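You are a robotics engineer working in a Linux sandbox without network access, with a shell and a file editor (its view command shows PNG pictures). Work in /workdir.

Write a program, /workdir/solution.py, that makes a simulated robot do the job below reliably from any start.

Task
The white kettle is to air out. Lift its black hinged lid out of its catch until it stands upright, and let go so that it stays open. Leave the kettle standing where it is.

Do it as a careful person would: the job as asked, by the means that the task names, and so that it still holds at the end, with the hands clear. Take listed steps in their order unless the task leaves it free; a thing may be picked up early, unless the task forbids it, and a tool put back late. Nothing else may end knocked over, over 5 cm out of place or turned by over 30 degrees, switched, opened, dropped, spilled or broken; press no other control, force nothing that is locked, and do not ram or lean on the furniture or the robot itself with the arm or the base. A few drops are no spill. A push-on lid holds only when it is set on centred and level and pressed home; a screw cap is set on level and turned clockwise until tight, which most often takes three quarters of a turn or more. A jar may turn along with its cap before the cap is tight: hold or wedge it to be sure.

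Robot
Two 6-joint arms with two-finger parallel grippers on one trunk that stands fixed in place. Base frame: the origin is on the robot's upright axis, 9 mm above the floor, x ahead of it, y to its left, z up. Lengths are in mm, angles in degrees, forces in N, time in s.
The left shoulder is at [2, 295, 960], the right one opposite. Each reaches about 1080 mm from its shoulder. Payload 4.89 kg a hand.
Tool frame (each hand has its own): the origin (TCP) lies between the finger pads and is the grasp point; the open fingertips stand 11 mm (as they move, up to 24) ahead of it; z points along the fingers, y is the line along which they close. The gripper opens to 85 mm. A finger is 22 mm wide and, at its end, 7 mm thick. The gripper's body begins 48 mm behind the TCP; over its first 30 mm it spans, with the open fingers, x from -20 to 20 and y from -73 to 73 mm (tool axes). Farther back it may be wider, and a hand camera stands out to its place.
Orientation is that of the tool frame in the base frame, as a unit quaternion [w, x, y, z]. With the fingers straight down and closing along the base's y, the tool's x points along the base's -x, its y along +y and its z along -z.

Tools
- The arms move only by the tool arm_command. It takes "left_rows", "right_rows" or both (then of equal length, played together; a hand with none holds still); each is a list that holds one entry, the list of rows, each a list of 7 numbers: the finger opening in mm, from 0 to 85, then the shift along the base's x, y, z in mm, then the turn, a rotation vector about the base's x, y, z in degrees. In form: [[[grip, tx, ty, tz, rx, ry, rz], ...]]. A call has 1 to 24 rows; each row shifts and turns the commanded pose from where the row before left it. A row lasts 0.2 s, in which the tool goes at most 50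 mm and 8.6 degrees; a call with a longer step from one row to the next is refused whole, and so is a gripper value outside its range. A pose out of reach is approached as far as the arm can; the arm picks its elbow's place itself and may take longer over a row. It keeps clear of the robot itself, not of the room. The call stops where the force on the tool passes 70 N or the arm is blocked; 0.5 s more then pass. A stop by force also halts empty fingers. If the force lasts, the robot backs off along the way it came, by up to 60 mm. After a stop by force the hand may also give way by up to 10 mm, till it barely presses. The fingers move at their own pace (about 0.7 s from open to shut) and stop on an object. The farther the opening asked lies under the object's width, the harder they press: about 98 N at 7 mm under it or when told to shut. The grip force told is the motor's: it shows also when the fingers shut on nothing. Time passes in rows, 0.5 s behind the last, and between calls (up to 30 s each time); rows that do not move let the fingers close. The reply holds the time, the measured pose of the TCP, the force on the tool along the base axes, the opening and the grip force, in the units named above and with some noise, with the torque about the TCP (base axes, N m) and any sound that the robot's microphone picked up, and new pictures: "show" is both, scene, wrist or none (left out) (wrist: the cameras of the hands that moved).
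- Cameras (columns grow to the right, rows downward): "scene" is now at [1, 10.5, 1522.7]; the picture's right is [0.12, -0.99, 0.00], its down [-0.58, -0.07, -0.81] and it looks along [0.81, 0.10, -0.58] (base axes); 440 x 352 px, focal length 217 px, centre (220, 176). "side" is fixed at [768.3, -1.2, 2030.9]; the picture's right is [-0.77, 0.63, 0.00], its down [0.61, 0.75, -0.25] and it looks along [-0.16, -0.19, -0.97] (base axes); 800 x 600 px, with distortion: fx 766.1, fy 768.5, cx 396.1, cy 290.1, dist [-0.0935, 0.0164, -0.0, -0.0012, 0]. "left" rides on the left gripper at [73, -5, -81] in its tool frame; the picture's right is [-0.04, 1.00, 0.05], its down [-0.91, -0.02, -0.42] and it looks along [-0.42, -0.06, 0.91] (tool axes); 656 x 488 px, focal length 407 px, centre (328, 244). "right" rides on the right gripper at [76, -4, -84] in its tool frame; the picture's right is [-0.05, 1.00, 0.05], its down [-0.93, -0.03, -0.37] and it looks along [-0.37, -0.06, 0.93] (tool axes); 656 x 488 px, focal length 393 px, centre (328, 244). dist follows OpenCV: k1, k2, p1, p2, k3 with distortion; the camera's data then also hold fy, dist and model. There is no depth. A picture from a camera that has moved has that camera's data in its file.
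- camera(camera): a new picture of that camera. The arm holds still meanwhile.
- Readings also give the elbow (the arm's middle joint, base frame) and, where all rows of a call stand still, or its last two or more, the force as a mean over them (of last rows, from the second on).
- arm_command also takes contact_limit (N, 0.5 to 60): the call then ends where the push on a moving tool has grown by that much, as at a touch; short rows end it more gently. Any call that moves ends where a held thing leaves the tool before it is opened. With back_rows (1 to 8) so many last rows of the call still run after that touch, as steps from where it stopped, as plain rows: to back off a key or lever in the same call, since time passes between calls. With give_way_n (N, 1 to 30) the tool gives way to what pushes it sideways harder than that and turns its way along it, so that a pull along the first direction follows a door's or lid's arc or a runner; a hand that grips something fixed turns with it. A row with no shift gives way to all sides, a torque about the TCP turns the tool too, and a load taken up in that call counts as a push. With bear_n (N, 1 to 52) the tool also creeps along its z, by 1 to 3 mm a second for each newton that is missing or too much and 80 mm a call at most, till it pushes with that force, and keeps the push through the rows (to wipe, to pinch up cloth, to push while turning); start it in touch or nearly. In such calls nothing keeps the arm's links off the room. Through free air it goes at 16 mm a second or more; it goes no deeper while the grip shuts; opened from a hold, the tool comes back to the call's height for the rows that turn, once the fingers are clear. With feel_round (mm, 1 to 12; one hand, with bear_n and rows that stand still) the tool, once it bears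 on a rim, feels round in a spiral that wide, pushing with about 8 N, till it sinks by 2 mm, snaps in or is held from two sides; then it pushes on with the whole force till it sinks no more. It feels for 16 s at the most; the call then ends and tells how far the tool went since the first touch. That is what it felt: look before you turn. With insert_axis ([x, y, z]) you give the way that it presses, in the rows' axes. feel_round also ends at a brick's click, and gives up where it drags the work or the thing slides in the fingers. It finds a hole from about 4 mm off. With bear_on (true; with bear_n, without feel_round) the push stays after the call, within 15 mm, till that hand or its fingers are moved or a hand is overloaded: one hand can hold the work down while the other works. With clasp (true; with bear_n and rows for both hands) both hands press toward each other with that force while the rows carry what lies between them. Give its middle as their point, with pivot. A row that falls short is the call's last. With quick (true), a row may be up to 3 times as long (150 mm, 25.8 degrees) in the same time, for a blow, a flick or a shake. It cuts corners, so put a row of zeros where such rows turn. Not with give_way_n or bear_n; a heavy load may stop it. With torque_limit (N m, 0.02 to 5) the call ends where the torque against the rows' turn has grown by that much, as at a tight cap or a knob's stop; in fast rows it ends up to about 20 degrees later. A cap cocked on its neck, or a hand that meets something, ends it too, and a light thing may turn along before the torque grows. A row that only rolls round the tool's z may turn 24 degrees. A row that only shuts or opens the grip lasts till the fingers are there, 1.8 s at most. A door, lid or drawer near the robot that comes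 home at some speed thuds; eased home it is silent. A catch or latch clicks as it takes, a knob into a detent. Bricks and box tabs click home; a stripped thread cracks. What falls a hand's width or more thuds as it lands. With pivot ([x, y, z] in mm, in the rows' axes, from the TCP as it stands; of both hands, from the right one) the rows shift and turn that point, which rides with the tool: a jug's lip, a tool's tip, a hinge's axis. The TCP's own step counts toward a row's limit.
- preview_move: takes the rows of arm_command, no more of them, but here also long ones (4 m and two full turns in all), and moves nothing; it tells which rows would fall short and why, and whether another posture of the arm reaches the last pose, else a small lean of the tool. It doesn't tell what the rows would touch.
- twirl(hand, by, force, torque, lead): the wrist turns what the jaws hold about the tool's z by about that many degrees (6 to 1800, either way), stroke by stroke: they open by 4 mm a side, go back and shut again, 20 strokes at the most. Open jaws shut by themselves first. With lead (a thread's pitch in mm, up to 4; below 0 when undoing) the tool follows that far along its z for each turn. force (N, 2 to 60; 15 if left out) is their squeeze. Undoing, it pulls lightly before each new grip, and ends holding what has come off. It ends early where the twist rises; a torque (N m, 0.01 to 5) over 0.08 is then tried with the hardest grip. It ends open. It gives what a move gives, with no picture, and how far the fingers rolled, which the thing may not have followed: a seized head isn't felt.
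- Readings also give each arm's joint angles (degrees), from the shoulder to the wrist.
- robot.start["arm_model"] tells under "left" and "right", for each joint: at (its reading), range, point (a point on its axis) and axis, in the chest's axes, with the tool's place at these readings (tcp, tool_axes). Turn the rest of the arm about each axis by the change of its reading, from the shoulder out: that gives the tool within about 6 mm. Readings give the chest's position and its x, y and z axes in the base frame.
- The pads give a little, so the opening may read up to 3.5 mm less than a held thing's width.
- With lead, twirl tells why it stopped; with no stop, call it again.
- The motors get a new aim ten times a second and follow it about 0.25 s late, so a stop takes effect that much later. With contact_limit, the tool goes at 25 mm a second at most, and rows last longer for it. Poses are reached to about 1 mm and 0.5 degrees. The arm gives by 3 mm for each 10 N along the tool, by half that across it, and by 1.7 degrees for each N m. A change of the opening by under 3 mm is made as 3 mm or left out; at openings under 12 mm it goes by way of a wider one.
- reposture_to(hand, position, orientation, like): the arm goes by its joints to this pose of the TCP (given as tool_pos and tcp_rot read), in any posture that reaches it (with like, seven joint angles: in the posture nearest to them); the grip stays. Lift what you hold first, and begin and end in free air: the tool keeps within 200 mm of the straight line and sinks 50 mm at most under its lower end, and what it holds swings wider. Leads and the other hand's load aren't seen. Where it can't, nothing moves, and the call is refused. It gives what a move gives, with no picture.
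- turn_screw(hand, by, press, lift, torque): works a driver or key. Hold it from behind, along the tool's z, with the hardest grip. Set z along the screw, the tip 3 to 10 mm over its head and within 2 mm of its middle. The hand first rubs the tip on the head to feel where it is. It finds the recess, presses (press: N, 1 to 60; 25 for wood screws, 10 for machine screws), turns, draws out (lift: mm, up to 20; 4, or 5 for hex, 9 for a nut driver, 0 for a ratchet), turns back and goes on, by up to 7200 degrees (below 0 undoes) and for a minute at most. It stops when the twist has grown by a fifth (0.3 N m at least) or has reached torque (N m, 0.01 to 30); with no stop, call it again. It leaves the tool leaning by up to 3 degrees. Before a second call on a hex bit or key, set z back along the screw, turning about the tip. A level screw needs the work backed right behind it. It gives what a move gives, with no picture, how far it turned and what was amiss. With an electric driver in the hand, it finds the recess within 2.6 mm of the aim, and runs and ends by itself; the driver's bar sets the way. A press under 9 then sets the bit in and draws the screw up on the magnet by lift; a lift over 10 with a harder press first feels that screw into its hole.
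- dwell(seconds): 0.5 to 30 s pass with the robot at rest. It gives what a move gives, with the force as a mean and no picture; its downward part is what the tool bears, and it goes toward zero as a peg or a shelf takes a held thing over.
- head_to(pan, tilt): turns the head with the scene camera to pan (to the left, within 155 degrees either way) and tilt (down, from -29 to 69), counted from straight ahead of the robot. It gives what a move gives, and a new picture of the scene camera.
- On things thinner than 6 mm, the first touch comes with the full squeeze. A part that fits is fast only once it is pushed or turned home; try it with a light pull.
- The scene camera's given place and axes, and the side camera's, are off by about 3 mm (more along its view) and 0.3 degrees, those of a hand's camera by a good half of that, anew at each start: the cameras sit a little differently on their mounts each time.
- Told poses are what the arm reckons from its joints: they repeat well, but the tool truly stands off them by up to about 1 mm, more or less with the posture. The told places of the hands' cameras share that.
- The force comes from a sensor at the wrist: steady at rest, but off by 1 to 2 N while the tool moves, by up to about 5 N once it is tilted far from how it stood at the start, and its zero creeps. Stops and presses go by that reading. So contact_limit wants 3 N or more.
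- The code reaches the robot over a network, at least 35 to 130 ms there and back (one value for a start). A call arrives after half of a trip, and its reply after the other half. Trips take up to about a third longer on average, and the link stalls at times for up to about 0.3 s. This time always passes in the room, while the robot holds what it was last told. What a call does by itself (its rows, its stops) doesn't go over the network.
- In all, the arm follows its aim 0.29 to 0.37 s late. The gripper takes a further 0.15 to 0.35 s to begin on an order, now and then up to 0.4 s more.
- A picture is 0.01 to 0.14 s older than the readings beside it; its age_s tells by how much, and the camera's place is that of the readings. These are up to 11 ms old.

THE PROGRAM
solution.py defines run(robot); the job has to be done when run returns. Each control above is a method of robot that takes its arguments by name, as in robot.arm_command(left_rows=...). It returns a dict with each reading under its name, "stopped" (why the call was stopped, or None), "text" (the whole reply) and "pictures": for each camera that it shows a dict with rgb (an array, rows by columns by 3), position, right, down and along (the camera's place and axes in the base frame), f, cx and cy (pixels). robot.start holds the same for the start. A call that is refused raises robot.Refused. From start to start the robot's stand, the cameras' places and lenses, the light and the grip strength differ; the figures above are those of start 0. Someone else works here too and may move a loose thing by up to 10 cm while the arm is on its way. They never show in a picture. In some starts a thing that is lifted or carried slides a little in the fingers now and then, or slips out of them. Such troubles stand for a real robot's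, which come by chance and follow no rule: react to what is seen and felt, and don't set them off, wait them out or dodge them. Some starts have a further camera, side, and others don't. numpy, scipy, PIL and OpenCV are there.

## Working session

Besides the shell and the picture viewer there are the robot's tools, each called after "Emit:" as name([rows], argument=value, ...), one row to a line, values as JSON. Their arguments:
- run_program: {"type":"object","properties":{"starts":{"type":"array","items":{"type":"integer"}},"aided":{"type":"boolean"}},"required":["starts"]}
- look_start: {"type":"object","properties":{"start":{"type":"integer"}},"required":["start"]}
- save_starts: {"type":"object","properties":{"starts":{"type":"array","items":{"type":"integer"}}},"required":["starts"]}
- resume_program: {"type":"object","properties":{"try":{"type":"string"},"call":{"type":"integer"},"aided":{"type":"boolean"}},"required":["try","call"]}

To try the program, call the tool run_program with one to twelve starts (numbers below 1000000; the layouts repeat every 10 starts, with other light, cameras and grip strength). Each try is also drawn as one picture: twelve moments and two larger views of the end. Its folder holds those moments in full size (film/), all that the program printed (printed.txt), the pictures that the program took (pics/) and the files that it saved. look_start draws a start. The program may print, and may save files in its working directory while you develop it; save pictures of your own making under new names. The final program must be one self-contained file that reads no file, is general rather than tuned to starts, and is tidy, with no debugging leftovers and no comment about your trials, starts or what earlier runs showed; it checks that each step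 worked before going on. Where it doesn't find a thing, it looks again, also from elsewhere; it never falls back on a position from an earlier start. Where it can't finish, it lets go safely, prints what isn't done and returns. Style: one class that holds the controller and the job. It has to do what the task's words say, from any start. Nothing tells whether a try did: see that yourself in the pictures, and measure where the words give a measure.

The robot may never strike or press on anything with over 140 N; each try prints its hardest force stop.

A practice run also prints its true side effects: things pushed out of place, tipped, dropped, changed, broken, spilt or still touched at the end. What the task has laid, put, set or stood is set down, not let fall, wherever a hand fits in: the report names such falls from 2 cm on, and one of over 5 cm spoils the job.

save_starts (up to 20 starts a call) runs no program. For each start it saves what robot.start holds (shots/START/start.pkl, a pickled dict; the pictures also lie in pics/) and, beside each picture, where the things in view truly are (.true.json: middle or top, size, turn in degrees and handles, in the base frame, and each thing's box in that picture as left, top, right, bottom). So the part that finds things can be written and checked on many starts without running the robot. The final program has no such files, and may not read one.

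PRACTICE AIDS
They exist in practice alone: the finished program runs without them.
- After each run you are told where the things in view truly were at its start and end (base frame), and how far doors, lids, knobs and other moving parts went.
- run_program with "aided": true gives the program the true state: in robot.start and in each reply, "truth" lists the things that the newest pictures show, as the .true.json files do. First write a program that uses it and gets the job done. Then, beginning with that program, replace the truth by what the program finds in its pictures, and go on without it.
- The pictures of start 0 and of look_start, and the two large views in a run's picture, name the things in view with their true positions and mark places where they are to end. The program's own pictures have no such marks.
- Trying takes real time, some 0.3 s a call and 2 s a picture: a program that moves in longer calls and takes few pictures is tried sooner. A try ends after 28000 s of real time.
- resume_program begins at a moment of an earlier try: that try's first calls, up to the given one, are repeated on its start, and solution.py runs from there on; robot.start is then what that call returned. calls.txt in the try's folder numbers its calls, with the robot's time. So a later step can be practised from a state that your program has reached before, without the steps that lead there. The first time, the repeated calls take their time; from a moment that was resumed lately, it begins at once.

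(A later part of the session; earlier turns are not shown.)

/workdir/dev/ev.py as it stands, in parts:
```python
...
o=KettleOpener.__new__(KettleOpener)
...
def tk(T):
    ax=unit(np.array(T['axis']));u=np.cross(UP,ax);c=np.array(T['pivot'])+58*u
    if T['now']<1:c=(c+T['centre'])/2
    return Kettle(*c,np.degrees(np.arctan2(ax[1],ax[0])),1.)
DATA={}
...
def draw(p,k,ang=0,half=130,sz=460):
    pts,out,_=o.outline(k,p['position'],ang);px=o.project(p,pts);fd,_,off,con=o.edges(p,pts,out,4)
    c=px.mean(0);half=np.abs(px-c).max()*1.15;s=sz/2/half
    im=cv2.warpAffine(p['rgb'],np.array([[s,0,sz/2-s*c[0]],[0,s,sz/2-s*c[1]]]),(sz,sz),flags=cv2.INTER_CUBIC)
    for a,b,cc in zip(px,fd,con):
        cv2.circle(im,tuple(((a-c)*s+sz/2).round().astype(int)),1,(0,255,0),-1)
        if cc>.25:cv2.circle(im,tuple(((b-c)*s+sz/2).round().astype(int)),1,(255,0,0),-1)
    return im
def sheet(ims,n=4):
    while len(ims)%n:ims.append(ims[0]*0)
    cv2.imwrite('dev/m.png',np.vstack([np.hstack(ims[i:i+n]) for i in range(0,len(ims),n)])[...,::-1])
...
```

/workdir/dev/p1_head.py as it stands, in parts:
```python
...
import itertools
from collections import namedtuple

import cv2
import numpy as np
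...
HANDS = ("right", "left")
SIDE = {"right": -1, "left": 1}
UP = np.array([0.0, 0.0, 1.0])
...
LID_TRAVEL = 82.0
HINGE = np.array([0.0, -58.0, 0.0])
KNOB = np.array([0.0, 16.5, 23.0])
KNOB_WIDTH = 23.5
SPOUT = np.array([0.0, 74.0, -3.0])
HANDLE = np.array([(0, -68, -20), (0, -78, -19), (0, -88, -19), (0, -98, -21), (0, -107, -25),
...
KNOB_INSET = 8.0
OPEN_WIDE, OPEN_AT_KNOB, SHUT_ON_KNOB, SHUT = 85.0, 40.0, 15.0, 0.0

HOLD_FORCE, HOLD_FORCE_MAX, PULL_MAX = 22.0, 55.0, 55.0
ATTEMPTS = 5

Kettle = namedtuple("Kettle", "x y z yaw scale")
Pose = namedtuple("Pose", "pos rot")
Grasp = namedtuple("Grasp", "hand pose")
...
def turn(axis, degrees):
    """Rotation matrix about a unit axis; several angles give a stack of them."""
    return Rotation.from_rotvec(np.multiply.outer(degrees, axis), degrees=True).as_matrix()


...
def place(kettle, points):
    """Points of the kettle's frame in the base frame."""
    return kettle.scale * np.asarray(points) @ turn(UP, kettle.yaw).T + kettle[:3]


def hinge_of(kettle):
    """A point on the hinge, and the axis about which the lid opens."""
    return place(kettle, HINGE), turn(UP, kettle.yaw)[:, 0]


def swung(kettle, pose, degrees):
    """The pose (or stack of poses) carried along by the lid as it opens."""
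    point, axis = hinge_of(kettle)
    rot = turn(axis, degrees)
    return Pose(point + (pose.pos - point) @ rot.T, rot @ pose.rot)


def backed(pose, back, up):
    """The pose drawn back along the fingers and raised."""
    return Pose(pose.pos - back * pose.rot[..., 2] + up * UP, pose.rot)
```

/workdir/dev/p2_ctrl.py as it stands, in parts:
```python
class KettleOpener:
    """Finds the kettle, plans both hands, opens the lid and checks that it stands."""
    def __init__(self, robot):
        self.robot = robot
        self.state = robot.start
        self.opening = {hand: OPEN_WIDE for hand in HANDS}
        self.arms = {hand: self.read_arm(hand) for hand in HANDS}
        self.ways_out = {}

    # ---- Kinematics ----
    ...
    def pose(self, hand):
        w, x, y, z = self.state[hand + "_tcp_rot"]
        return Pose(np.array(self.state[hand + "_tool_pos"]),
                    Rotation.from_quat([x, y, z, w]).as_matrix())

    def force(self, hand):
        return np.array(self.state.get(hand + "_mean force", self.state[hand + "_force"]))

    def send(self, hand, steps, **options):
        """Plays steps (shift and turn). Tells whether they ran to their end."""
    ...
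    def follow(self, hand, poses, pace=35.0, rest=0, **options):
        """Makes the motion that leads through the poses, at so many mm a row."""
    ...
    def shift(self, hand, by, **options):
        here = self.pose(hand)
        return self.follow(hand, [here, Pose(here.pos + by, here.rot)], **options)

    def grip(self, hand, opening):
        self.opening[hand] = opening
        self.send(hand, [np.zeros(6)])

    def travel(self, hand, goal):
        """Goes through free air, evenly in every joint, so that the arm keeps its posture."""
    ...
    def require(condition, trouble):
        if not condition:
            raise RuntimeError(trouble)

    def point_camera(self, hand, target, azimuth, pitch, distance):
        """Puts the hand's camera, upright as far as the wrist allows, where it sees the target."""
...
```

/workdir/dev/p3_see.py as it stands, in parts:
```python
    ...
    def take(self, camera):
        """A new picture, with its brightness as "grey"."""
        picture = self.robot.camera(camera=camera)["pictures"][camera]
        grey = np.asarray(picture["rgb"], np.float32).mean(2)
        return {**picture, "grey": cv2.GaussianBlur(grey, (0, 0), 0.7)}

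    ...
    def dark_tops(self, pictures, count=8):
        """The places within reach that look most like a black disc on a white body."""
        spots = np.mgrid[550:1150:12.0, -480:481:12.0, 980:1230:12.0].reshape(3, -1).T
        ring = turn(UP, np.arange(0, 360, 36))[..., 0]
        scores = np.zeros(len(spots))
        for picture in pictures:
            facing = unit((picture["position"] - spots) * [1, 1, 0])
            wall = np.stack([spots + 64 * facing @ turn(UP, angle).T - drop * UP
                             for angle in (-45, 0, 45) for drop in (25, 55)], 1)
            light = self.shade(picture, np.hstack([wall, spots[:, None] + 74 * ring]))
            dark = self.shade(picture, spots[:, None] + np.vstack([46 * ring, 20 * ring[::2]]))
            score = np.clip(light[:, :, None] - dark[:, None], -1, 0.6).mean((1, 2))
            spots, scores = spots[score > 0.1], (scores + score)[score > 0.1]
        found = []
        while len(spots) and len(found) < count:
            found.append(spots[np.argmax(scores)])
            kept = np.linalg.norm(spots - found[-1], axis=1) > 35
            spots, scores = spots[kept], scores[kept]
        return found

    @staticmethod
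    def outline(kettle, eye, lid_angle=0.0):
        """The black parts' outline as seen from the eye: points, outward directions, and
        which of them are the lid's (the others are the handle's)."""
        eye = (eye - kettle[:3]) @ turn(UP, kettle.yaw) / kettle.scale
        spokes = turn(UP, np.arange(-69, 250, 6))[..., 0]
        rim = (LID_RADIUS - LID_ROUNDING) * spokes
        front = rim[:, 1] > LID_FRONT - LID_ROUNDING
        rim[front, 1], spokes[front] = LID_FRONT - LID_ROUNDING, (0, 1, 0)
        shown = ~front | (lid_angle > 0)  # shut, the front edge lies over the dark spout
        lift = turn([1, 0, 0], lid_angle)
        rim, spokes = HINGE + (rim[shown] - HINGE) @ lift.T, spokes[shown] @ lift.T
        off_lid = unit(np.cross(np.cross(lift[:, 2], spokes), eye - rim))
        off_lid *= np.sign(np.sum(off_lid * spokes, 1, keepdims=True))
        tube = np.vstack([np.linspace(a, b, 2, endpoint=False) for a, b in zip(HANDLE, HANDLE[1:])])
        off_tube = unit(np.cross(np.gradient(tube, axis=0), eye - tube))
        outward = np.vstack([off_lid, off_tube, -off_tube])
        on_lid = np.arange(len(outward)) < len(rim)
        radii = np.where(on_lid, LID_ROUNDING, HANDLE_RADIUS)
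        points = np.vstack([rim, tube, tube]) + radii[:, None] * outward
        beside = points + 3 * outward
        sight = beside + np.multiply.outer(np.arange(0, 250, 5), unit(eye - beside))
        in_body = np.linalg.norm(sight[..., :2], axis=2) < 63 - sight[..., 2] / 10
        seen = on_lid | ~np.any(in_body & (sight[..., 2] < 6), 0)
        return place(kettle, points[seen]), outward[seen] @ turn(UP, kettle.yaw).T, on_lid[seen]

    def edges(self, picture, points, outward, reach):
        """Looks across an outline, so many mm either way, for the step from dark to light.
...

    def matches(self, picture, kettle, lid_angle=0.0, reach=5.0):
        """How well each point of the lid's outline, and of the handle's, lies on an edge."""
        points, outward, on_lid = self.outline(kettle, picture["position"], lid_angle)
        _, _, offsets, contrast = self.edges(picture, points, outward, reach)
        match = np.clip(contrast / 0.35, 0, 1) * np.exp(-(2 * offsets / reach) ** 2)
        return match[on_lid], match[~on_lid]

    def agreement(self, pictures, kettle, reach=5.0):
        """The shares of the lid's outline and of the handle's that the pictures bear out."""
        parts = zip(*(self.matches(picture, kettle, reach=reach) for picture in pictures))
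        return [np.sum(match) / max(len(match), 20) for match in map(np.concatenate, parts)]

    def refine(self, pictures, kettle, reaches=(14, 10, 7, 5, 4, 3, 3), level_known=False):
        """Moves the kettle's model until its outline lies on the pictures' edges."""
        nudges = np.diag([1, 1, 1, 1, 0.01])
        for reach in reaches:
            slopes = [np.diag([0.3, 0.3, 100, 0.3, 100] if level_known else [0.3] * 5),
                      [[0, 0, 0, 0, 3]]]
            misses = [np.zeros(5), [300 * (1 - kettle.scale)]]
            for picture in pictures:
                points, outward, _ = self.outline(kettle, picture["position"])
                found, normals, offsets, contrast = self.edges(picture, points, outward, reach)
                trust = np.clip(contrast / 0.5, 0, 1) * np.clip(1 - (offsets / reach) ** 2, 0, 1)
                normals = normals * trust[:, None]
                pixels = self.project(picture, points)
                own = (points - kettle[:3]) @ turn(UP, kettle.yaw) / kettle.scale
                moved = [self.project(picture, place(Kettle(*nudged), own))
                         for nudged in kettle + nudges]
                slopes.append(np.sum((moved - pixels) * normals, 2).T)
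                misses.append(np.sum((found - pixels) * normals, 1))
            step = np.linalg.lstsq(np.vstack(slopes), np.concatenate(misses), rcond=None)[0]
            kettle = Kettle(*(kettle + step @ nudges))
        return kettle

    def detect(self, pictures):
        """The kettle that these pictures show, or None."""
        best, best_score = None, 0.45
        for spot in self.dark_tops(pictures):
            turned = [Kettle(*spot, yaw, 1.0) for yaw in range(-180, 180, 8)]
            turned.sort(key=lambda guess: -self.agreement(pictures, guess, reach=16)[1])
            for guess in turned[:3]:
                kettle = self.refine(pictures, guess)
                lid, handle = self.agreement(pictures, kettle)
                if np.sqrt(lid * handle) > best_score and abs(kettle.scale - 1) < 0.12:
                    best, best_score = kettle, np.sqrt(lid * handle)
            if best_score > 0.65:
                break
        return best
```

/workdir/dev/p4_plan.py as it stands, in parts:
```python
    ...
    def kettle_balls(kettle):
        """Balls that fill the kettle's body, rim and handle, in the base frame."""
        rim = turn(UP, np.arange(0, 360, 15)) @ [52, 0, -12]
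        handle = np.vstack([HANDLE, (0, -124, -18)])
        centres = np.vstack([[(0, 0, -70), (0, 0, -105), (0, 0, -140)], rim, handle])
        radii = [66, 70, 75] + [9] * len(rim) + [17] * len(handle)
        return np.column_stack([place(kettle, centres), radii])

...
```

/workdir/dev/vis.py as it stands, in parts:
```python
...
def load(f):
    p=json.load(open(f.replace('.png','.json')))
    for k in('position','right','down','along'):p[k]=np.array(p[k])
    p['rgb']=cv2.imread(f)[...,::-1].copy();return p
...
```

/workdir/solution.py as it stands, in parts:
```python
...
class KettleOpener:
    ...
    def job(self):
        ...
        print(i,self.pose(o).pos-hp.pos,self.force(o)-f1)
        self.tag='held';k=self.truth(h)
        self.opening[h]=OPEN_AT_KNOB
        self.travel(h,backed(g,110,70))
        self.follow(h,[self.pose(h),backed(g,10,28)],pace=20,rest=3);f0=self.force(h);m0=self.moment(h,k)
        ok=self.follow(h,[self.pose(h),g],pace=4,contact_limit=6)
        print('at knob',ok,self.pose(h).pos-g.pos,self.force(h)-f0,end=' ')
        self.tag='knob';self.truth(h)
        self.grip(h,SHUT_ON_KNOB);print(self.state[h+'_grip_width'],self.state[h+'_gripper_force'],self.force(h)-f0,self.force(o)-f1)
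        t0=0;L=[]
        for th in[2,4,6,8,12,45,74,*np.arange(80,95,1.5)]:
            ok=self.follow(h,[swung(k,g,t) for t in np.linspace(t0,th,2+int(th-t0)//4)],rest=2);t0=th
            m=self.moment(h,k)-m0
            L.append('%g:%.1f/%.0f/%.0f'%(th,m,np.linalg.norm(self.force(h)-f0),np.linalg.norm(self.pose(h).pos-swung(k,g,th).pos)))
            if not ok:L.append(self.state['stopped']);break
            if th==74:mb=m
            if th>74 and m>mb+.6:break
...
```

```bash
cd /workdir; sed -i 's/HINGE = np.array(\[0.0, -58.0, 0.0\])/HINGE = np.array([0.0, -60.0, 0.0])/; s/KNOB = np.array(\[0.0, 16.5, 23.0\])/KNOB = np.array([0.0, 14.5, 23.0])/; s/SPOUT = np.array(\[0.0, 74.0, -3.0\])/SPOUT = np.array([0.0, 72.0, -3.0])/' dev/p1_head.py
sed -i 's/    return Kettle(\*c,np.degrees(np.arctan2(ax\[1\],ax\[0\])),1.)/    return Kettle(*(c+2*u),np.degrees(np.arctan2(ax[1],ax[0])),1.)/' dev/ev.py
cat > dev/e5.py <<'E'
exec(open('dev/ev.py').read().split("if __name__")[0])
ims=[]
A=np.arange(0,95,2)
for n,D in DATA.items():
    P=[D['near',c][0] for c in HANDS];t=tk(D['near','right'][1])
    k=o.detect(P)
    k2=o.refine(P[:1],k._replace(z=t.z,scale=1.),level_known=True)
    for tag in('near','open'):
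        P=[D[tag,c][0] for c in HANDS]
        print(n,tag,D[tag,'right'][1]['now'],end=' ')
        for kk in(k,k2):
            S=np.array([[o.matches(p,kk,a,reach=8)[0].mean() for p in P] for a in A])
            m=S.mean(1);print('| best',A[m.argmax()],A[S.argmax(0)],'%.2f'%m.max(),S[m.argmax()],'shut %.2f'%m[:3].max(),'up %.2f'%m[A>70].max(),'handle %.2f'%o.agreement(P,kk,8)[1],end=' ')
        d=o.detect(P);print('detect',d and (np.array(d)-t,np.array(o.agreement(P,d))))
    if len(ims)<12:ims+=[draw(p,k,82) for p in P]
sheet(ims)
E
python3 dev/e5.py
```

```text
006_start0 near -0.0 | best 0 [0 0] 0.87 [0.98 0.76] shut 0.87 up 0.27 handle 0.90 | best 0 [0 0] 0.83 [0.93 0.73] shut 0.83 up 0.26 handle 0.90 detect (array([ 2.35, -0.51, -0.28,  0.44,  0.01]), array([0.81, 0.85]))
006_start0 open 76.1 | best 80 [82 80] 0.60 [0.5 0.7] shut 0.32 up 0.60 handle 0.36 | best 80 [82 78] 0.60 [0.56 0.64] shut 0.33 up 0.60 handle 0.38 detect (array([-6.18, -6.24, -5.15,  0.02, -0.  ]), array([0.55, 0.56]))
006_start3 near -0.0 | best 0 [0 0] 0.94 [0.95 0.93] shut 0.94 up 0.19 handle 0.83 | best 0 [0 0] 0.87 [0.95 0.78] shut 0.87 up 0.19 handle 0.66 detect (array([-1.46,  3.29,  3.84,  0.37,  0.  ]), array([0.9 , 0.77]))
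006_start3 open 81.8 | best 82 [82 80] 0.78 [0.84 0.73] shut 0.32 up 0.78 handle 0.73 | best 82 [82 84] 0.81 [0.88 0.74] shut 0.41 up 0.81 handle 0.58 detect (array([-5.2 , -0.8 ,  1.07,  1.34, -0.01]), array([0.47, 0.66]))
006_start6 near -0.0 | best 0 [0 0] 0.81 [0.94 0.67] shut 0.81 up 0.32 handle 0.78 | best 0 [0 0] 0.75 [0.85 0.64] shut 0.75 up 0.31 handle 0.75 detect (array([1.83, 2.34, 1.58, 0.23, 0.01]), array([0.73, 0.7 ]))
006_start6 open 82.0 | best 80 [80 78] 0.76 [0.66 0.86] shut 0.44 up 0.76 handle 0.40 | best 80 [80 80] 0.78 [0.63 0.93] shut 0.45 up 0.78 handle 0.40 detect (array([ 2.31,  2.  , -9.38, -1.35, -0.  ]), array([0.77, 0.41]))
006_start8 near -0.0 | best 0 [0 0] 0.92 [0.96 0.87] shut 0.92 up 0.22 handle 0.84 | best 0 [0 0] 0.86 [0.84 0.88] shut 0.86 up 0.22 handle 0.81 detect (array([-1.03,  3.07,  2.77,  0.54,  0.01]), array([0.86, 0.73]))
006_start8 open 81.9 | best 82 [82 80] 0.80 [0.76 0.84] shut 0.40 up 0.80 handle 0.50 | best 82 [82 84] 0.82 [0.76 0.89] shut 0.46 up 0.82 handle 0.53 detect (array([ 0.35,  1.76, -7.93, -1.24, -0.  ]), array([0.74, 0.48]))
007_start1 near -0.0 | best 0 [0 0] 0.91 [0.97 0.86] shut 0.91 up 0.25 handle 0.93 | best 0 [0 0] 0.90 [0.92 0.88] shut 0.90 up 0.26 handle 0.88 detect (array([-2.08,  1.54,  3.24,  0.35,  0.01]), array([0.86, 0.87]))
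007_start1 open 81.9 | best 82 [82 82] 0.69 [0.61 0.77] shut 0.52 up 0.69 handle 0.56 | best 84 [82 84] 0.64 [0.53 0.75] shut 0.60 up 0.64 handle 0.51 detect (array([  4.89,  -8.01, -11.81,   2.7 ,   0.  ]), array([0.61, 0.69]))
007_start10 near -0.0 | best 0 [0 0] 0.87 [0.91 0.83] shut 0.87 up 0.27 handle 0.80 | best 0 [0 0] 0.71 [0.96 0.46] shut 0.71 up 0.29 handle 0.75 detect (array([ 3.19,  0.91, -4.56,  0.63,  0.02]), array([0.82, 0.71]))
007_start10 open 81.7 | best 82 [82 82] 0.81 [0.83 0.79] shut 0.51 up 0.81 handle 0.76 | best 82 [82 80] 0.76 [0.85 0.68] shut 0.44 up 0.76 handle 0.72 detect (array([-0.95, -2.09, -3.73,  0.74, -0.  ]), array([0.49, 0.88]))
007_start12 near -0.0 | best 0 [0 0] 0.88 [0.97 0.78] shut 0.88 up 0.18 handle 0.89 | best 0 [0 0] 0.82 [0.91 0.73] shut 0.82 up 0.17 handle 0.88 detect (array([2.91, 0.78, 0.51, 0.25, 0.01]), array([0.84, 0.8 ]))
007_start12 open 81.9 | best 82 [82 82] 0.81 [0.73 0.89] shut 0.49 up 0.81 handle 0.76 | best 82 [82 82] 0.82 [0.71 0.92] shut 0.53 up 0.82 handle 0.76 detect (array([  7.14,  -3.26, -11.07,   1.17,   0.01]), array([0.65, 0.64]))
007_start13 near -0.0 | best 0 [0 0] 0.93 [0.95 0.9 ] shut 0.93 up 0.19 handle 0.97 | best 0 [0 0] 0.88 [0.92 0.83] shut 0.88 up 0.18 handle 0.87 detect (array([-2.19, -1.04,  2.95,  0.38,  0.01]), array([0.86, 0.93]))
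007_start13 open -0.0 | best 94 [94 56] 0.27 [0.28 0.27] shut 0.14 up 0.27 handle 0.10 | best 92 [94 62] 0.26 [0.27 0.25] shut 0.15 up 0.26 handle 0.10 detect (array([ -4.85, -84.26,   4.38,  -8.94,   0.  ]), array([0.8 , 0.82]))
007_start17 near -0.0 | best 0 [0 0] 0.87 [0.95 0.79] shut 0.87 up 0.21 handle 0.81 | best 0 [0 0] 0.81 [0.9  0.72] shut 0.81 up 0.21 handle 0.77 detect (array([ 2.09,  0.41, -0.91,  0.59,  0.02]), array([0.8 , 0.72]))
007_start17 open 82.0 | best 82 [82 82] 0.84 [0.91 0.77] shut 0.46 up 0.84 handle 0.77 | best 82 [82 82] 0.85 [0.92 0.77] shut 0.45 up 0.85 handle 0.74 detect (array([-0.25, -1.5 , -5.68,  1.99, -0.  ]), array([0.61, 0.62]))
007_start19 near -0.0 | best 0 [0 0] 0.92 [0.98 0.86] shut 0.92 up 0.22 handle 0.87 | best 0 [0 0] 0.87 [0.94 0.81] shut 0.87 up 0.21 handle 0.86 detect (array([-0.19,  0.79,  0.11,  0.57,  0.01]), array([0.87, 0.78]))
007_start19 open 81.9 | best 82 [82 82] 0.76 [0.69 0.84] shut 0.44 up 0.76 handle 0.72 | best 82 [82 80] 0.77 [0.7  0.85] shut 0.49 up 0.77 handle 0.73 detect (array([  3.39,  -4.54, -11.74,   0.75,   0.  ]), array([0.65, 0.7 ]))
007_start4 near -0.0 | best 0 [0 0] 0.78 [0.9  0.66] shut 0.78 up 0.17 handle 0.79 | best 0 [0 0] 0.73 [0.89 0.58] shut 0.73 up 0.17 handle 0.75 detect (array([ 2.69, -0.85, -1.77,  0.78,  0.02]), array([0.71, 0.69]))
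007_start4 open 81.8 | best 82 [82 82] 0.78 [0.72 0.84] shut 0.42 up 0.78 handle 0.72 | best 82 [82 82] 0.78 [0.73 0.83] shut 0.43 up 0.78 handle 0.69 detect (array([  3.74,  -3.09, -11.41,   2.68,   0.01]), array([0.69, 0.55]))
007_start5 near -0.0 | best 0 [0 0] 0.91 [0.94 0.89] shut 0.91 up 0.23 handle 0.76 | best 0 [0 0] 0.76 [0.94 0.58] shut 0.76 up 0.23 handle 0.73 detect (array([ 2.35,  1.97, -4.75,  0.72,  0.02]), array([0.85, 0.73]))
007_start5 open 81.9 | best 82 [82 80] 0.72 [0.75 0.69] shut 0.47 up 0.72 handle 0.72 | best 80 [82 78] 0.66 [0.67 0.66] shut 0.39 up 0.66 handle 0.70 detect (array([  8.41,  -6.37, -20.22,  -1.89,   0.  ]), array([0.68, 0.51]))
```

View /workdir/dev/m.png

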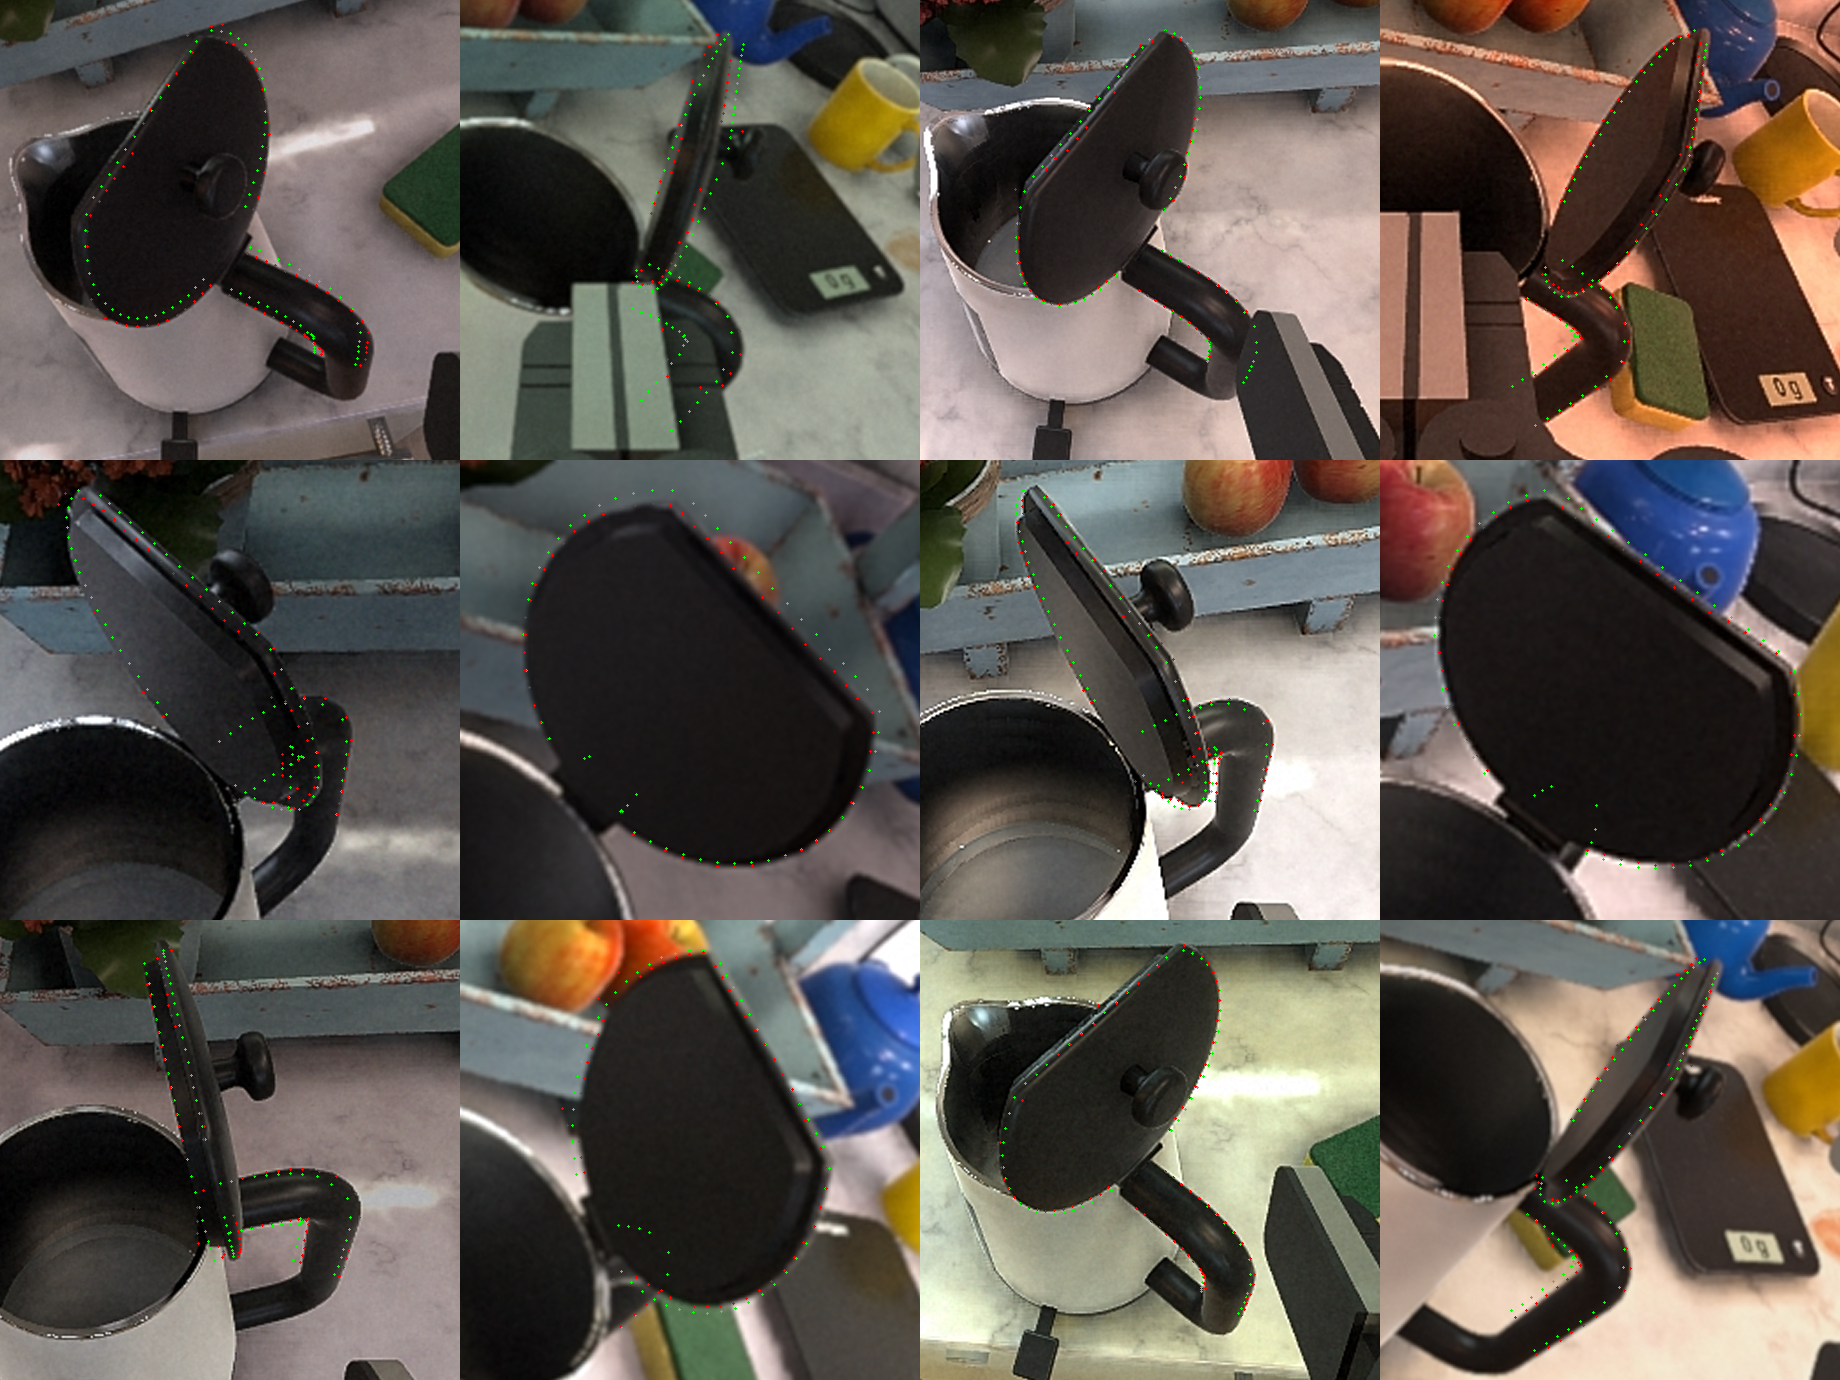

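```bash
cd /workdir; python3 - <<'E'
s=open('dev/p1_head.py').read()
s=s.replace('Kettle = namedtuple("Kettle", "x y z yaw scale")','Kettle = namedtuple("Kettle", "x y z yaw scale lid", defaults=(1.0, 0.0))')
open('dev/p1_head.py','w').write(s)
s=open('dev/p3_see.py').read()
s=s.replace('def outline(kettle, eye, lid_angle=0.0):','def outline(kettle, eye):').replace('(lid_angle > 0)','(kettle.lid > 0)').replace('turn([1, 0, 0], lid_angle)','turn([1, 0, 0], kettle.lid)')
s=s.replace('def matches(self, picture, kettle, lid_angle=0.0, reach=5.0):','def matches(self, picture, kettle, reach):').replace('picture["position"], lid_angle)','picture["position"])').replace('self.matches(picture, kettle, reach=reach)','self.matches(picture, kettle, reach)')
a=s.index("    def refine");b=s.index("            for picture in pictures:\n                points, outward, _")
s=s[:a]+'''    def refine(self, pictures, kettle, level_known=False):
        """Moves the kettle's model until its outline lies on the pictures' edges."""
        nudges = np.diag([1, 1, not level_known, 1, 0.01, kettle.lid > 0])
        for reach in (14, 10, 7, 5, 4, 3, 3):
            slopes = [0.3 * np.eye(6), [[0, 0, 0, 0, 3, 0]]]  # damping, and a pull to full scale
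            misses = [np.zeros(6), [300 * (1 - kettle.scale)]]
'''+s[b:]
open('dev/p3_see.py','w').write(s)
E
cat > dev/e5.py <<'E'
exec(open('dev/ev.py').read().split("if __name__")[0])
rng=np.random.default_rng(0)
for n,D in DATA.items():
    P=[D['near',c][0] for c in HANDS];t=tk(D['near','right'][1]);K=turn(UP,t.yaw)
    k=o.detect(P)
    k2=o.refine([D['held','right'][0]],k._replace(z=t.z),level_known=True);e=np.array(k2)-t;e[:3]=e[:3]@K
    print(n,'held',e,np.array(o.agreement([D['held','right'][0]],k2)),np.array(o.agreement([D['held','right'][0]],k,10)))
    for tag in('survey','near','open'):
        P=[D[tag,c][0] for c in HANDS]
        print('   ',tag,D[tag,'right'][1]['now'],end=' ')
        for g in(k2,o.detect(P)):
            q=o.refine(P,g._replace(lid=82.));print('|',np.array(q)-t,np.array(o.agreement(P,q)),end=' ')
        print()
E
python3 dev/e5.py
```

```text
006_start0 held [1.91 0.83 0.   0.37 0.01 0.  ] [0.95 0.88] [0.99 0.93]
    survey -0.0 | [-0.68  2.62 -0.19  3.14  0.   82.  ] [0.19 0.93] | [-0.52  2.55 -0.17  3.05  0.   82.  ] [0.19 0.93] 
    near -0.0 | [ 3.76  0.64  2.44 -0.2   0.01 82.  ] [0.23 0.73] | [ 3.69  0.65  2.4  -0.16  0.01 82.  ] [0.23 0.74] 
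    open 76.1 | [-1.99  1.11 -0.52  1.02  0.01 82.  ] [0.47 0.46] | [-5.11  0.49  4.27  1.23  0.   82.  ] [0.57 0.5 ] 
006_start3 held [-1.88  3.41  0.    0.68  0.01  0.  ] [0.94 0.74] [0.97 0.77]
    survey -0.0 | [-3.25  1.74  5.52 -0.21  0.   82.  ] [0.21 0.94] | [-3.41  1.83  5.58 -0.12  0.   82.  ] [0.2  0.94] 
    near -0.0 | [ 3.16  1.1   6.81 -3.52  0.01 82.  ] [0.23 0.67] | [ 3.16  1.15  6.84 -3.51  0.01 82.  ] [0.23 0.67] 
    open 81.8 | [-1.41  3.82  3.31  1.08 -0.   82.  ] [0.8  0.58] | [-1.48  3.83  3.41  1.11 -0.   82.  ] [0.79 0.59] 
006_start6 held [ 3.27 -0.19  0.    0.42  0.01  0.  ] [0.85 0.71] [0.94 0.81]
    survey -0.0 | [ 4.92  0.84  1.61 -0.63  0.   82.  ] [0.22 0.71] | [ 5.09  0.6   1.41 -0.52  0.   82.  ] [0.22 0.72] 
    near -0.0 | [-0.69 -6.25  1.63  4.54 -0.   82.  ] [0.25 0.69] | [-0.36 -6.29  1.67  4.49 -0.   82.  ] [0.26 0.7 ] 
    open 82.0 | [-0.91 -3.7  -3.06  3.89 -0.   82.  ] [0.67 0.23] | [-0.71 -3.32 -2.85  3.64 -0.   82.  ] [0.67 0.23] 
006_start8 held [1.47 2.37 0.   0.66 0.02 0.  ] [0.9  0.75] [0.96 0.85]
    survey -0.0 | [-7.44 -3.92  6.13  2.99 -0.   82.  ] [0.3  0.77] | [-7.63 -4.02  6.38  2.94 -0.   82.  ] [0.3  0.77] 
    near -0.0 | [ 0.94 -1.19  2.43  1.17 -0.   82.  ] [0.16 0.89] | [ 0.45 -0.68  3.11  1.03 -0.   82.  ] [0.16 0.89] 
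    open 81.9 | [ 0.3   0.7   1.82  0.87 -0.   82.  ] [0.78 0.42] | [ 0.55  0.56  1.7   0.73 -0.   82.  ] [0.77 0.44] 
007_start1 held [-0.08  1.6   0.    0.27  0.01  0.  ] [0.92 0.85] [0.98 0.93]
    survey -0.0 | [ 3.61 -1.75  0.66 -2.15 -0.   82.  ] [0.14 0.84] | [ 3.2  -1.83  0.68 -1.93 -0.   82.  ] [0.14 0.84] 
    near -0.0 | [ 3.6  -0.97  0.11 -1.83  0.   82.  ] [0.21 0.88] | [ 3.29 -0.9   0.29 -1.69  0.   82.  ] [0.21 0.89] 
    open 81.9 | [-3.98 -0.58  2.56  3.64 -0.01 82.  ] [0.63 0.37] | [ 1.45 -3.88  1.25 -0.04 -0.01 82.  ] [0.67 0.72] 
007_start10 held [0.87 1.45 0.   0.46 0.01 0.  ] [0.95 0.88] [0.96 0.94]
    survey -0.0 | [ 2.19 -2.95 -2.8  -1.52  0.   82.  ] [0.13 0.7 ] | [ 0.45 -2.36 -3.05 -0.39  0.   82.  ] [0.14 0.73] 
    near -0.0 | [ 7.83 -4.99 -0.37 -4.62  0.02 82.  ] [0.19 0.64] | [ 7.89 -5.09 -0.43 -4.68  0.02 82.  ] [0.19 0.63] 
    open 81.7 | [ 2.45  1.46 -2.87  1.31  0.01 82.  ] [0.76 0.64] | [ 2.45  1.46 -2.85  1.31  0.01 82.  ] [0.76 0.64] 
007_start12 held [3.15 0.82 0.   0.14 0.01 0.  ] [0.91 0.88] [0.98 0.96]
    survey -0.0 | [ 5.21 -1.59 -1.03 -0.46 -0.   82.  ] [0.13 0.85] | [ 5.4  -1.62 -1.13 -0.55 -0.   82.  ] [0.13 0.84] 
    near -0.0 | [ 1.09 -2.25 -0.62  1.52 -0.   82.  ] [0.11 0.9 ] | [ 0.79 -2.15 -0.16  1.61 -0.   82.  ] [0.1 0.9] 
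    open 81.9 | [ 4.12 -1.18 -0.3  -0.33  0.   82.  ] [0.74 0.72] | [ 4.13 -1.28 -0.37 -0.3  -0.   82.  ] [0.74 0.73] 
007_start13 held [-0.5  -1.64  0.    0.43  0.01  0.  ] [0.9  0.94] [0.94 0.99]
    survey -0.0 | [-7.05 -0.41  3.98  2.3  -0.   82.  ] [0.23 0.95] | [-8.97  1.13  4.71  3.47 -0.   82.  ] [0.25 0.96] 
    near -0.0 | [ 2.04 -4.69  3.86 -3.03  0.   82.  ] [0.16 0.86] | [ 2.84 -5.06  3.84 -3.53  0.01 82.  ] [0.17 0.84] 
    open -0.0 | [  3.63 -10.92  -0.49  -0.17   0.    82.  ] [0.19 0.09] | [  0.27 -88.6    6.12 -13.42   0.01  82.  ] [0.18 0.71] 
007_start17 held [1.39 1.57 0.   0.44 0.02 0.  ] [0.93 0.95] [0.97 0.99]
    survey -0.0 | [-2.41 -2.54 -0.88  1.26  0.   82.  ] [0.26 0.93] | [-2.33 -2.66 -1.02  1.17  0.   82.  ] [0.25 0.93] 
    near -0.0 | [ 5.32 -5.7   6.99 -4.97  0.01 82.  ] [0.23 0.6 ] | [ 5.32 -5.67  6.87 -4.93  0.01 82.  ] [0.23 0.6 ] 
    open 82.0 | [ 0.38 -0.34  0.55  0.9   0.01 82.  ] [0.77 0.71] | [ 0.36 -0.33  0.54  0.91  0.01 82.  ] [0.77 0.72] 
007_start19 held [-0.71  0.15  0.    0.44  0.01  0.  ] [0.92 0.89] [0.98 0.91]
    survey -0.0 | [-5.52 -0.22  3.53  2.59  0.   82.  ] [0.24 0.91] | [-4.65 -0.24  3.45  2.15  0.   82.  ] [0.24 0.9 ] 
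    near -0.0 | [-0.9  -2.2  -2.17  1.4  -0.   82.  ] [0.15 0.87] | [-0.87 -2.05 -2.03  1.35  0.   82.  ] [0.15 0.87] 
    open 81.9 | [ 1.62 -0.12 -0.5  -0.83  0.   82.  ] [0.73 0.6 ] | [ 1.72 -0.14 -0.62 -0.86  0.   82.  ] [0.73 0.6 ] 
007_start4 held [2.48 0.06 0.   0.86 0.01 0.  ] [0.88 0.84] [0.91 0.92]
    survey -0.0 | [-6.79  0.49  2.11  5.06  0.   82.  ] [0.24 0.8 ] | [-7.38  0.56  2.21  5.34  0.   82.  ] [0.25 0.8 ] 
    near -0.0 | [12.15 -6.08  0.23 -6.28  0.01 82.  ] [0.13 0.65] | [12.31 -5.99  0.39 -6.35  0.01 82.  ] [0.14 0.64] 
    open 81.8 | [ 3.29 -2.41 -2.43  0.17  0.   82.  ] [0.71 0.61] | [ 3.15 -2.4  -2.46  0.27  0.   82.  ] [0.7  0.61] 
007_start5 held [-0.7   1.61  0.    0.72  0.01  0.  ] [0.94 0.73] [0.96 0.79]
    survey -0.0 | [ 7.12 -0.66 -4.94 -2.21  0.   82.  ] [0.16 0.86] | [ 7.61 -0.99 -5.11 -2.51  0.   82.  ] [0.14 0.86] 
    near -0.0 | [ 6.72 -2.75 -4.84 -3.22  0.   82.  ] [0.14 0.67] | [ 7.05 -3.82 -6.82 -3.23  0.   82.  ] [0.13 0.72] 
    open 81.9 | [ 4.55  1.57 -5.49 -0.44  0.02 82.  ] [0.72 0.56] | [ 4.56  1.5  -5.6  -0.44  0.02 82.  ] [0.7  0.57] 
```

```bash
cd /workdir; python3 - <<'E'
s=open('dev/p1_head.py').read()
s=s.replace('from collections import namedtuple\n','from collections import namedtuple\nfrom contextlib import contextmanager\n')
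s=s.replace('OPEN_WIDE, OPEN_AT_KNOB, SHUT_ON_KNOB, SHUT = 85.0, 40.0, 15.0, 0.0','OPEN_WIDE, OPEN_AT_KNOB, SHUT = 85.0, 40.0, 0.0')
s=s.replace('''HOLD_FORCE, HOLD_FORCE_MAX, PULL_MAX = 22.0, 55.0, 55.0
ATTEMPTS = 5
''','''# Forces in N, moments about the hinge in N m.
HOLD_FORCE, HOLD_FORCE_MAX, PULL_MAX = 22.0, 56.0, 55.0
FREE_MOMENT, STOP_MOMENT = 0.7, 0.6

# Where to search: a point to look at, and the cameras' (azimuth, pitch, distance) from it.
SURVEYS = [((900, 0, 1080), (35, 40, 520)), ((880, 0, 1080), (28, 50, 450)),
           ((880, 250, 1080), (28, 42, 480)), ((880, -250, 1080), (28, 42, 480))]
ATTEMPTS = 5
''')
open('dev/p1_head.py','w').write(s)
s=open('dev/p2_ctrl.py').read()
s=s.replace("        self.ways_out = {}\n","        self.tares = {hand: np.zeros(6) for hand in HANDS}\n")
s=s.replace('''    def force(self, hand):
        return np.array(self.state.get(hand + "_mean force", self.state[hand + "_force"]))
''','''    def load(self, hand):
        """Force and torque on the hand, less those of when it was last tared in free air."""
        force = self.state.get(hand + "_mean force", self.state[hand + "_force"])
        return np.r_[force, self.state[hand + "_wrist_torque"]] - self.tares[hand]

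    def tare(self, hand):
        loads = []
        for _ in range(3):
            self.send(hand, [np.zeros(6)] * 2)
            loads.append(self.load(hand))
        self.tares[hand] += np.mean(loads, 0)
''')
open('dev/p2_ctrl.py','w').write(s)
s=open('dev/p3_see.py').read()
s=s.replace('0.01, kettle.lid > 0])','0.01, 0])').replace('Kettle(*spot, yaw, 1.0)','Kettle(*spot, yaw)')
open('dev/p3_see.py','w').write(s)
s=open('dev/p4_plan.py').read()
s=s.replace('(0, -124, -18)','(0, -126, -18)')
open('dev/p4_plan.py','w').write(s.rstrip('\n')+'\n\n')
E
cat > dev/p5_job.py <<'E'
    # ---- Finding the kettle ----

    def view(self, target, standpoints):
        """Pictures of the target from each hand's (azimuth, pitch, distance)."""
        for hand, (azimuth, pitch, distance) in standpoints.items():
            self.opening[hand] = OPEN_WIDE
            self.point_camera(hand, np.array(target), -SIDE[hand] * azimuth, pitch, distance)
        return [self.take(hand) for hand in HANDS]

    def inspect(self, expected):
        """The kettle, open or shut, as seen from close to where it is expected; or None."""
        by_handle, by_spout = HANDS if np.cos(np.radians(expected.yaw)) > 0 else HANDS[::-1]
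        pictures = self.view(expected[:3], {by_spout: (50, 42, 400), by_handle: (15, 60, 320)})
        seen = self.detect(pictures)
        for guess in filter(None, (seen, expected)):
            opened = self.refine(pictures, guess._replace(lid=LID_TRAVEL))
            if self.agreement(pictures, opened)[0] > 0.45:
                return opened
        return seen

    def find(self, expected=None):
        """Looks where the kettle is expected, and failing that, along the worktop."""
        kettle = expected and self.inspect(expected)
        for target, standpoint in SURVEYS:
            if not kettle:
                glimpse = self.detect(self.view(target, dict.fromkeys(HANDS, standpoint)))
                kettle = glimpse and self.inspect(glimpse)
        self.require(kettle, "the kettle wasn't found")
        return kettle

    def confirm(self, kettle, camera):
        """Makes sure that the kettle is still in its place, and measures that place anew."""
        pictures = [self.take(camera)]
        seen = self.refine(pictures, kettle, level_known=True)
        lid, handle = self.agreement(pictures, seen)
        moved = np.linalg.norm(place(seen, SPOUT) - place(kettle, SPOUT))
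        self.require(lid > 0.55 and handle > 0.3 and moved < 10, "the kettle isn't where it was")
        return seen

    # ---- Holding the kettle down ----

    def bear_down(self, hand, newtons):
        """Brings the hand's push on the spout to so many newtons, straight down."""
        for _ in range(4):
            excess = self.load(hand)[:3] - newtons * UP
            if abs(excess[2]) < 4:
                return
            step = np.clip(excess * [0.1, 0.1, 0.5], -8, 8)
            self.require(self.shift(hand, step, pace=4, rest=2), "the hold was stopped")
        self.require(self.load(hand)[2] > newtons / 2, "the spout doesn't bear the hand")

    @contextmanager
    def holding_down(self, kettle, holder, camera):
        """Keeps a hand on the spout. Gives the kettle at the height that the hand has felt."""
        hand, hold = holder
        try:
            self.opening[hand] = SHUT
            self.travel(hand, backed(hold, 50, 60))
            self.confirm(kettle, camera)
            self.approach(hand, backed(hold, 0, 15), "the way to the spout is barred")
            self.tare(hand)
            self.shift(hand, -28 * UP, pace=2, contact_limit=5)
            felt = self.pose(hand).pos[2] - hold.pos[2]
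            self.require(self.state["stopped"] and abs(felt) < 11, "the spout wasn't felt")
            self.bear_down(hand, HOLD_FORCE)
            yield self.confirm(kettle._replace(z=kettle.z + felt), camera)
        finally:
            here = self.pose(hand)
            self.follow(hand, [here, backed(here, 0, 35), backed(here, 60, 75)], pace=10)

    # ---- Working the lid ----

    def has_knob(self, hand):
        return abs(self.state[hand + "_grip_width"] - KNOB_WIDTH) < 6

    def moment(self, hand, kettle):
        """The moment about the hinge with which the hand works to open the lid."""
        point, axis = hinge_of(kettle)
        force, torque = np.split(self.load(hand), 2)
        return -axis @ (np.cross(self.pose(hand).pos - point, force) / 1000 + torque)

    @contextmanager
    def holding_knob(self, lifter):
        """Keeps the knob gripped, and afterwards leaves it square to the lid."""
        hand, grasp = lifter
        try:
            self.opening[hand] = OPEN_AT_KNOB
            self.travel(hand, backed(grasp, 110, 70))
            self.approach(hand, backed(grasp, 10, 28), "the way to the knob is barred")
            self.tare(hand)
            self.approach(hand, grasp, "the fingers don't pass the knob")
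            self.grip(hand, SHUT)
            self.require(self.has_knob(hand), "the fingers missed the knob")
            yield
        finally:
            self.grip(hand, OPEN_AT_KNOB)
            here = self.pose(hand)
            off = Pose(here.pos + 15 * here.rot @ grasp.rot.T @ UP, here.rot)
            self.follow(hand, [here, backed(off, 15, 0), backed(off, 120, 40)], pace=15)

    def lead(self, hand, poses):
        """Leads the knob through the poses."""
        went = self.follow(hand, poses, rest=2)
        self.require(self.has_knob(hand), "the knob slipped out of the fingers")
        self.require(went, f"the lift was cut short ({self.state['stopped']})")

    def swing(self, kettle, lifter, start, end):
        angles = np.linspace(start, end, 2 + int(abs(end - start) / 4))
        self.lead(lifter.hand, [swung(kettle, lifter.pose, angle) for angle in angles])

    def unlatch(self, kettle, lifter, holder):
        """Pulls ever harder, bearing down to match, till the catch yields. Gives the lid's angle.

        The arm is springy, so its aim runs ahead of the lid: mainly upward, not to drag the kettle.
        """
        hand, grasp = lifter
        level, aimed, peak = self.pose(hand).pos[2], grasp, 0.0
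        for angle in range(3, 46, 3):
            pull = max(-self.load(hand)[2], 0)
            self.bear_down(holder.hand, min(HOLD_FORCE + 1.1 * pull, HOLD_FORCE_MAX))
            on_arc = swung(kettle, grasp, angle)
            lagging = swung(kettle, grasp, min(angle, 2 + angle / 3))
            ahead = Pose(lagging.pos + (on_arc.pos - lagging.pos) * [1 / 3, 1 / 3, 1], lagging.rot)
            self.lead(hand, [aimed, ahead])
            moment, risen = self.moment(hand, kettle), self.pose(hand).pos[2] - level
            aimed, peak = ahead, max(peak, moment)
            if risen > 7 and moment < max(FREE_MOMENT, peak / 2):
                self.lead(hand, [aimed, on_arc])
                self.bear_down(holder.hand, HOLD_FORCE)
                return angle
            if risen > 12 or -self.load(hand)[2] > PULL_MAX:
                break
        self.follow(hand, [aimed, grasp], pace=4)
        raise RuntimeError("the catch didn't yield")

    def stand_up(self, kettle, lifter, angle):
        """Swings the freed lid up until its stop is felt, and takes the load off it."""
        near_stop = LID_TRAVEL - 10
        self.swing(kettle, lifter, angle, near_stop)
        free = min(self.moment(lifter.hand, kettle), FREE_MOMENT)
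        for angle in np.arange(near_stop, LID_TRAVEL + 16, 1.5):
            self.swing(kettle, lifter, angle, angle + 1.5)
            if self.moment(lifter.hand, kettle) > free + STOP_MOMENT:
                self.swing(kettle, lifter, angle + 1.5, angle)
                return
        self.swing(kettle, lifter, angle + 1.5, 10)
        raise RuntimeError("the lid's stop wasn't felt")

    # ---- The job ----

    def open_lid(self, kettle):
        (hand, grasp), holder = self.plan(kettle)
        with self.holding_down(kettle, holder, camera=hand) as held:
            correction = place(held, KNOB) - place(kettle, KNOB)
            lifter = Grasp(hand, Pose(grasp.pos + correction, grasp.rot))
            with self.holding_knob(lifter):
                self.stand_up(held, lifter, self.unlatch(held, lifter, holder))

    def run(self):
        troubles = (RuntimeError, self.robot.Refused)
        try:
            kettle = self.find()
            for _ in range(ATTEMPTS):
                if kettle.lid > 0:
                    break
                try:
                    self.open_lid(kettle)
                except troubles as trouble:
                    print(f"Let go, because {trouble}.")
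                kettle = self.find(kettle)
            self.require(kettle.lid > 0, f"it is still down after {ATTEMPTS} attempts")
        except troubles as trouble:
            print(f"Not done: the lid isn't seen standing open; {trouble}.")
        else:
            print("Done: the lid stands open and the hands are clear.")


def run(robot):
    KettleOpener(robot).run()
E
python3 - <<'E'
s=open('/workdir/dev/p2_ctrl.py').read()
s=s.replace('''    def grip(self, hand, opening):''','''    def approach(self, hand, goal, trouble):
        """Goes straight and slowly to the goal, ready to stop at a touch."""
        self.require(self.follow(hand, [self.pose(hand), goal], pace=5, contact_limit=6), trouble)

    def grip(self, hand, opening):''')
open('/workdir/dev/p2_ctrl.py','w').write(s.rstrip('\n')+'\n\n')
E
cat > dev/p9_dbg.py <<'E'


class Dbg(KettleOpener):
    def inspect(s,e):
        k=super().inspect(e);print('inspect',np.array(e),'->',k and np.array(k));return k
    def confirm(s,k,c):
        q=super().confirm(k,c);print('confirm',np.array(q),s.load('left')[:3]);s.k=q;return q
    def plan(s,k):
        (h,g),(o,hp)=r=super().plan(k)
        d=lambda R:(round(np.degrees(np.arctan2(R[1,2],R[0,2]))-k.yaw),round(-np.degrees(np.arcsin(R[2,2]))),R[2,0]>0)
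        print(h,*d(g.rot),o,*d(hp.rot));return r
    def grip(s,h,o):
        super().grip(h,o);s.z0=s.pose(h).pos[2];print('\ngrip',s.state[h+'_grip_width'],s.state[h+'_gripper_force'],s.load(h)[:3])
    def lead(s,h,p):
        super().lead(h,p);print('[z%.0f M%.1f F%.0f H%.0f]'%(s.pose(h).pos[2]-s.z0,s.moment(h,s.k),np.linalg.norm(s.load(h)[:3]),s.load('left')[2]),end=' ')
    def swing(s,k,l,a,b):
        print(b,end='');super().swing(k,l,a,b)
def run(robot):
    np.set_printoptions(precision=1,suppress=True,linewidth=200)
    Dbg(robot).run()
E
cat > dev/mk.sh <<'E'
cd /workdir; cat dev/p1_head.py dev/p2_ctrl.py dev/p3_see.py dev/p4_plan.py dev/p5_job.py "$@" > solution.py; python3 -c "import solution"
E
sh dev/mk.sh dev/p9_dbg.py; wc solution.py
```

```text
  645  3669 31797 solution.py
```

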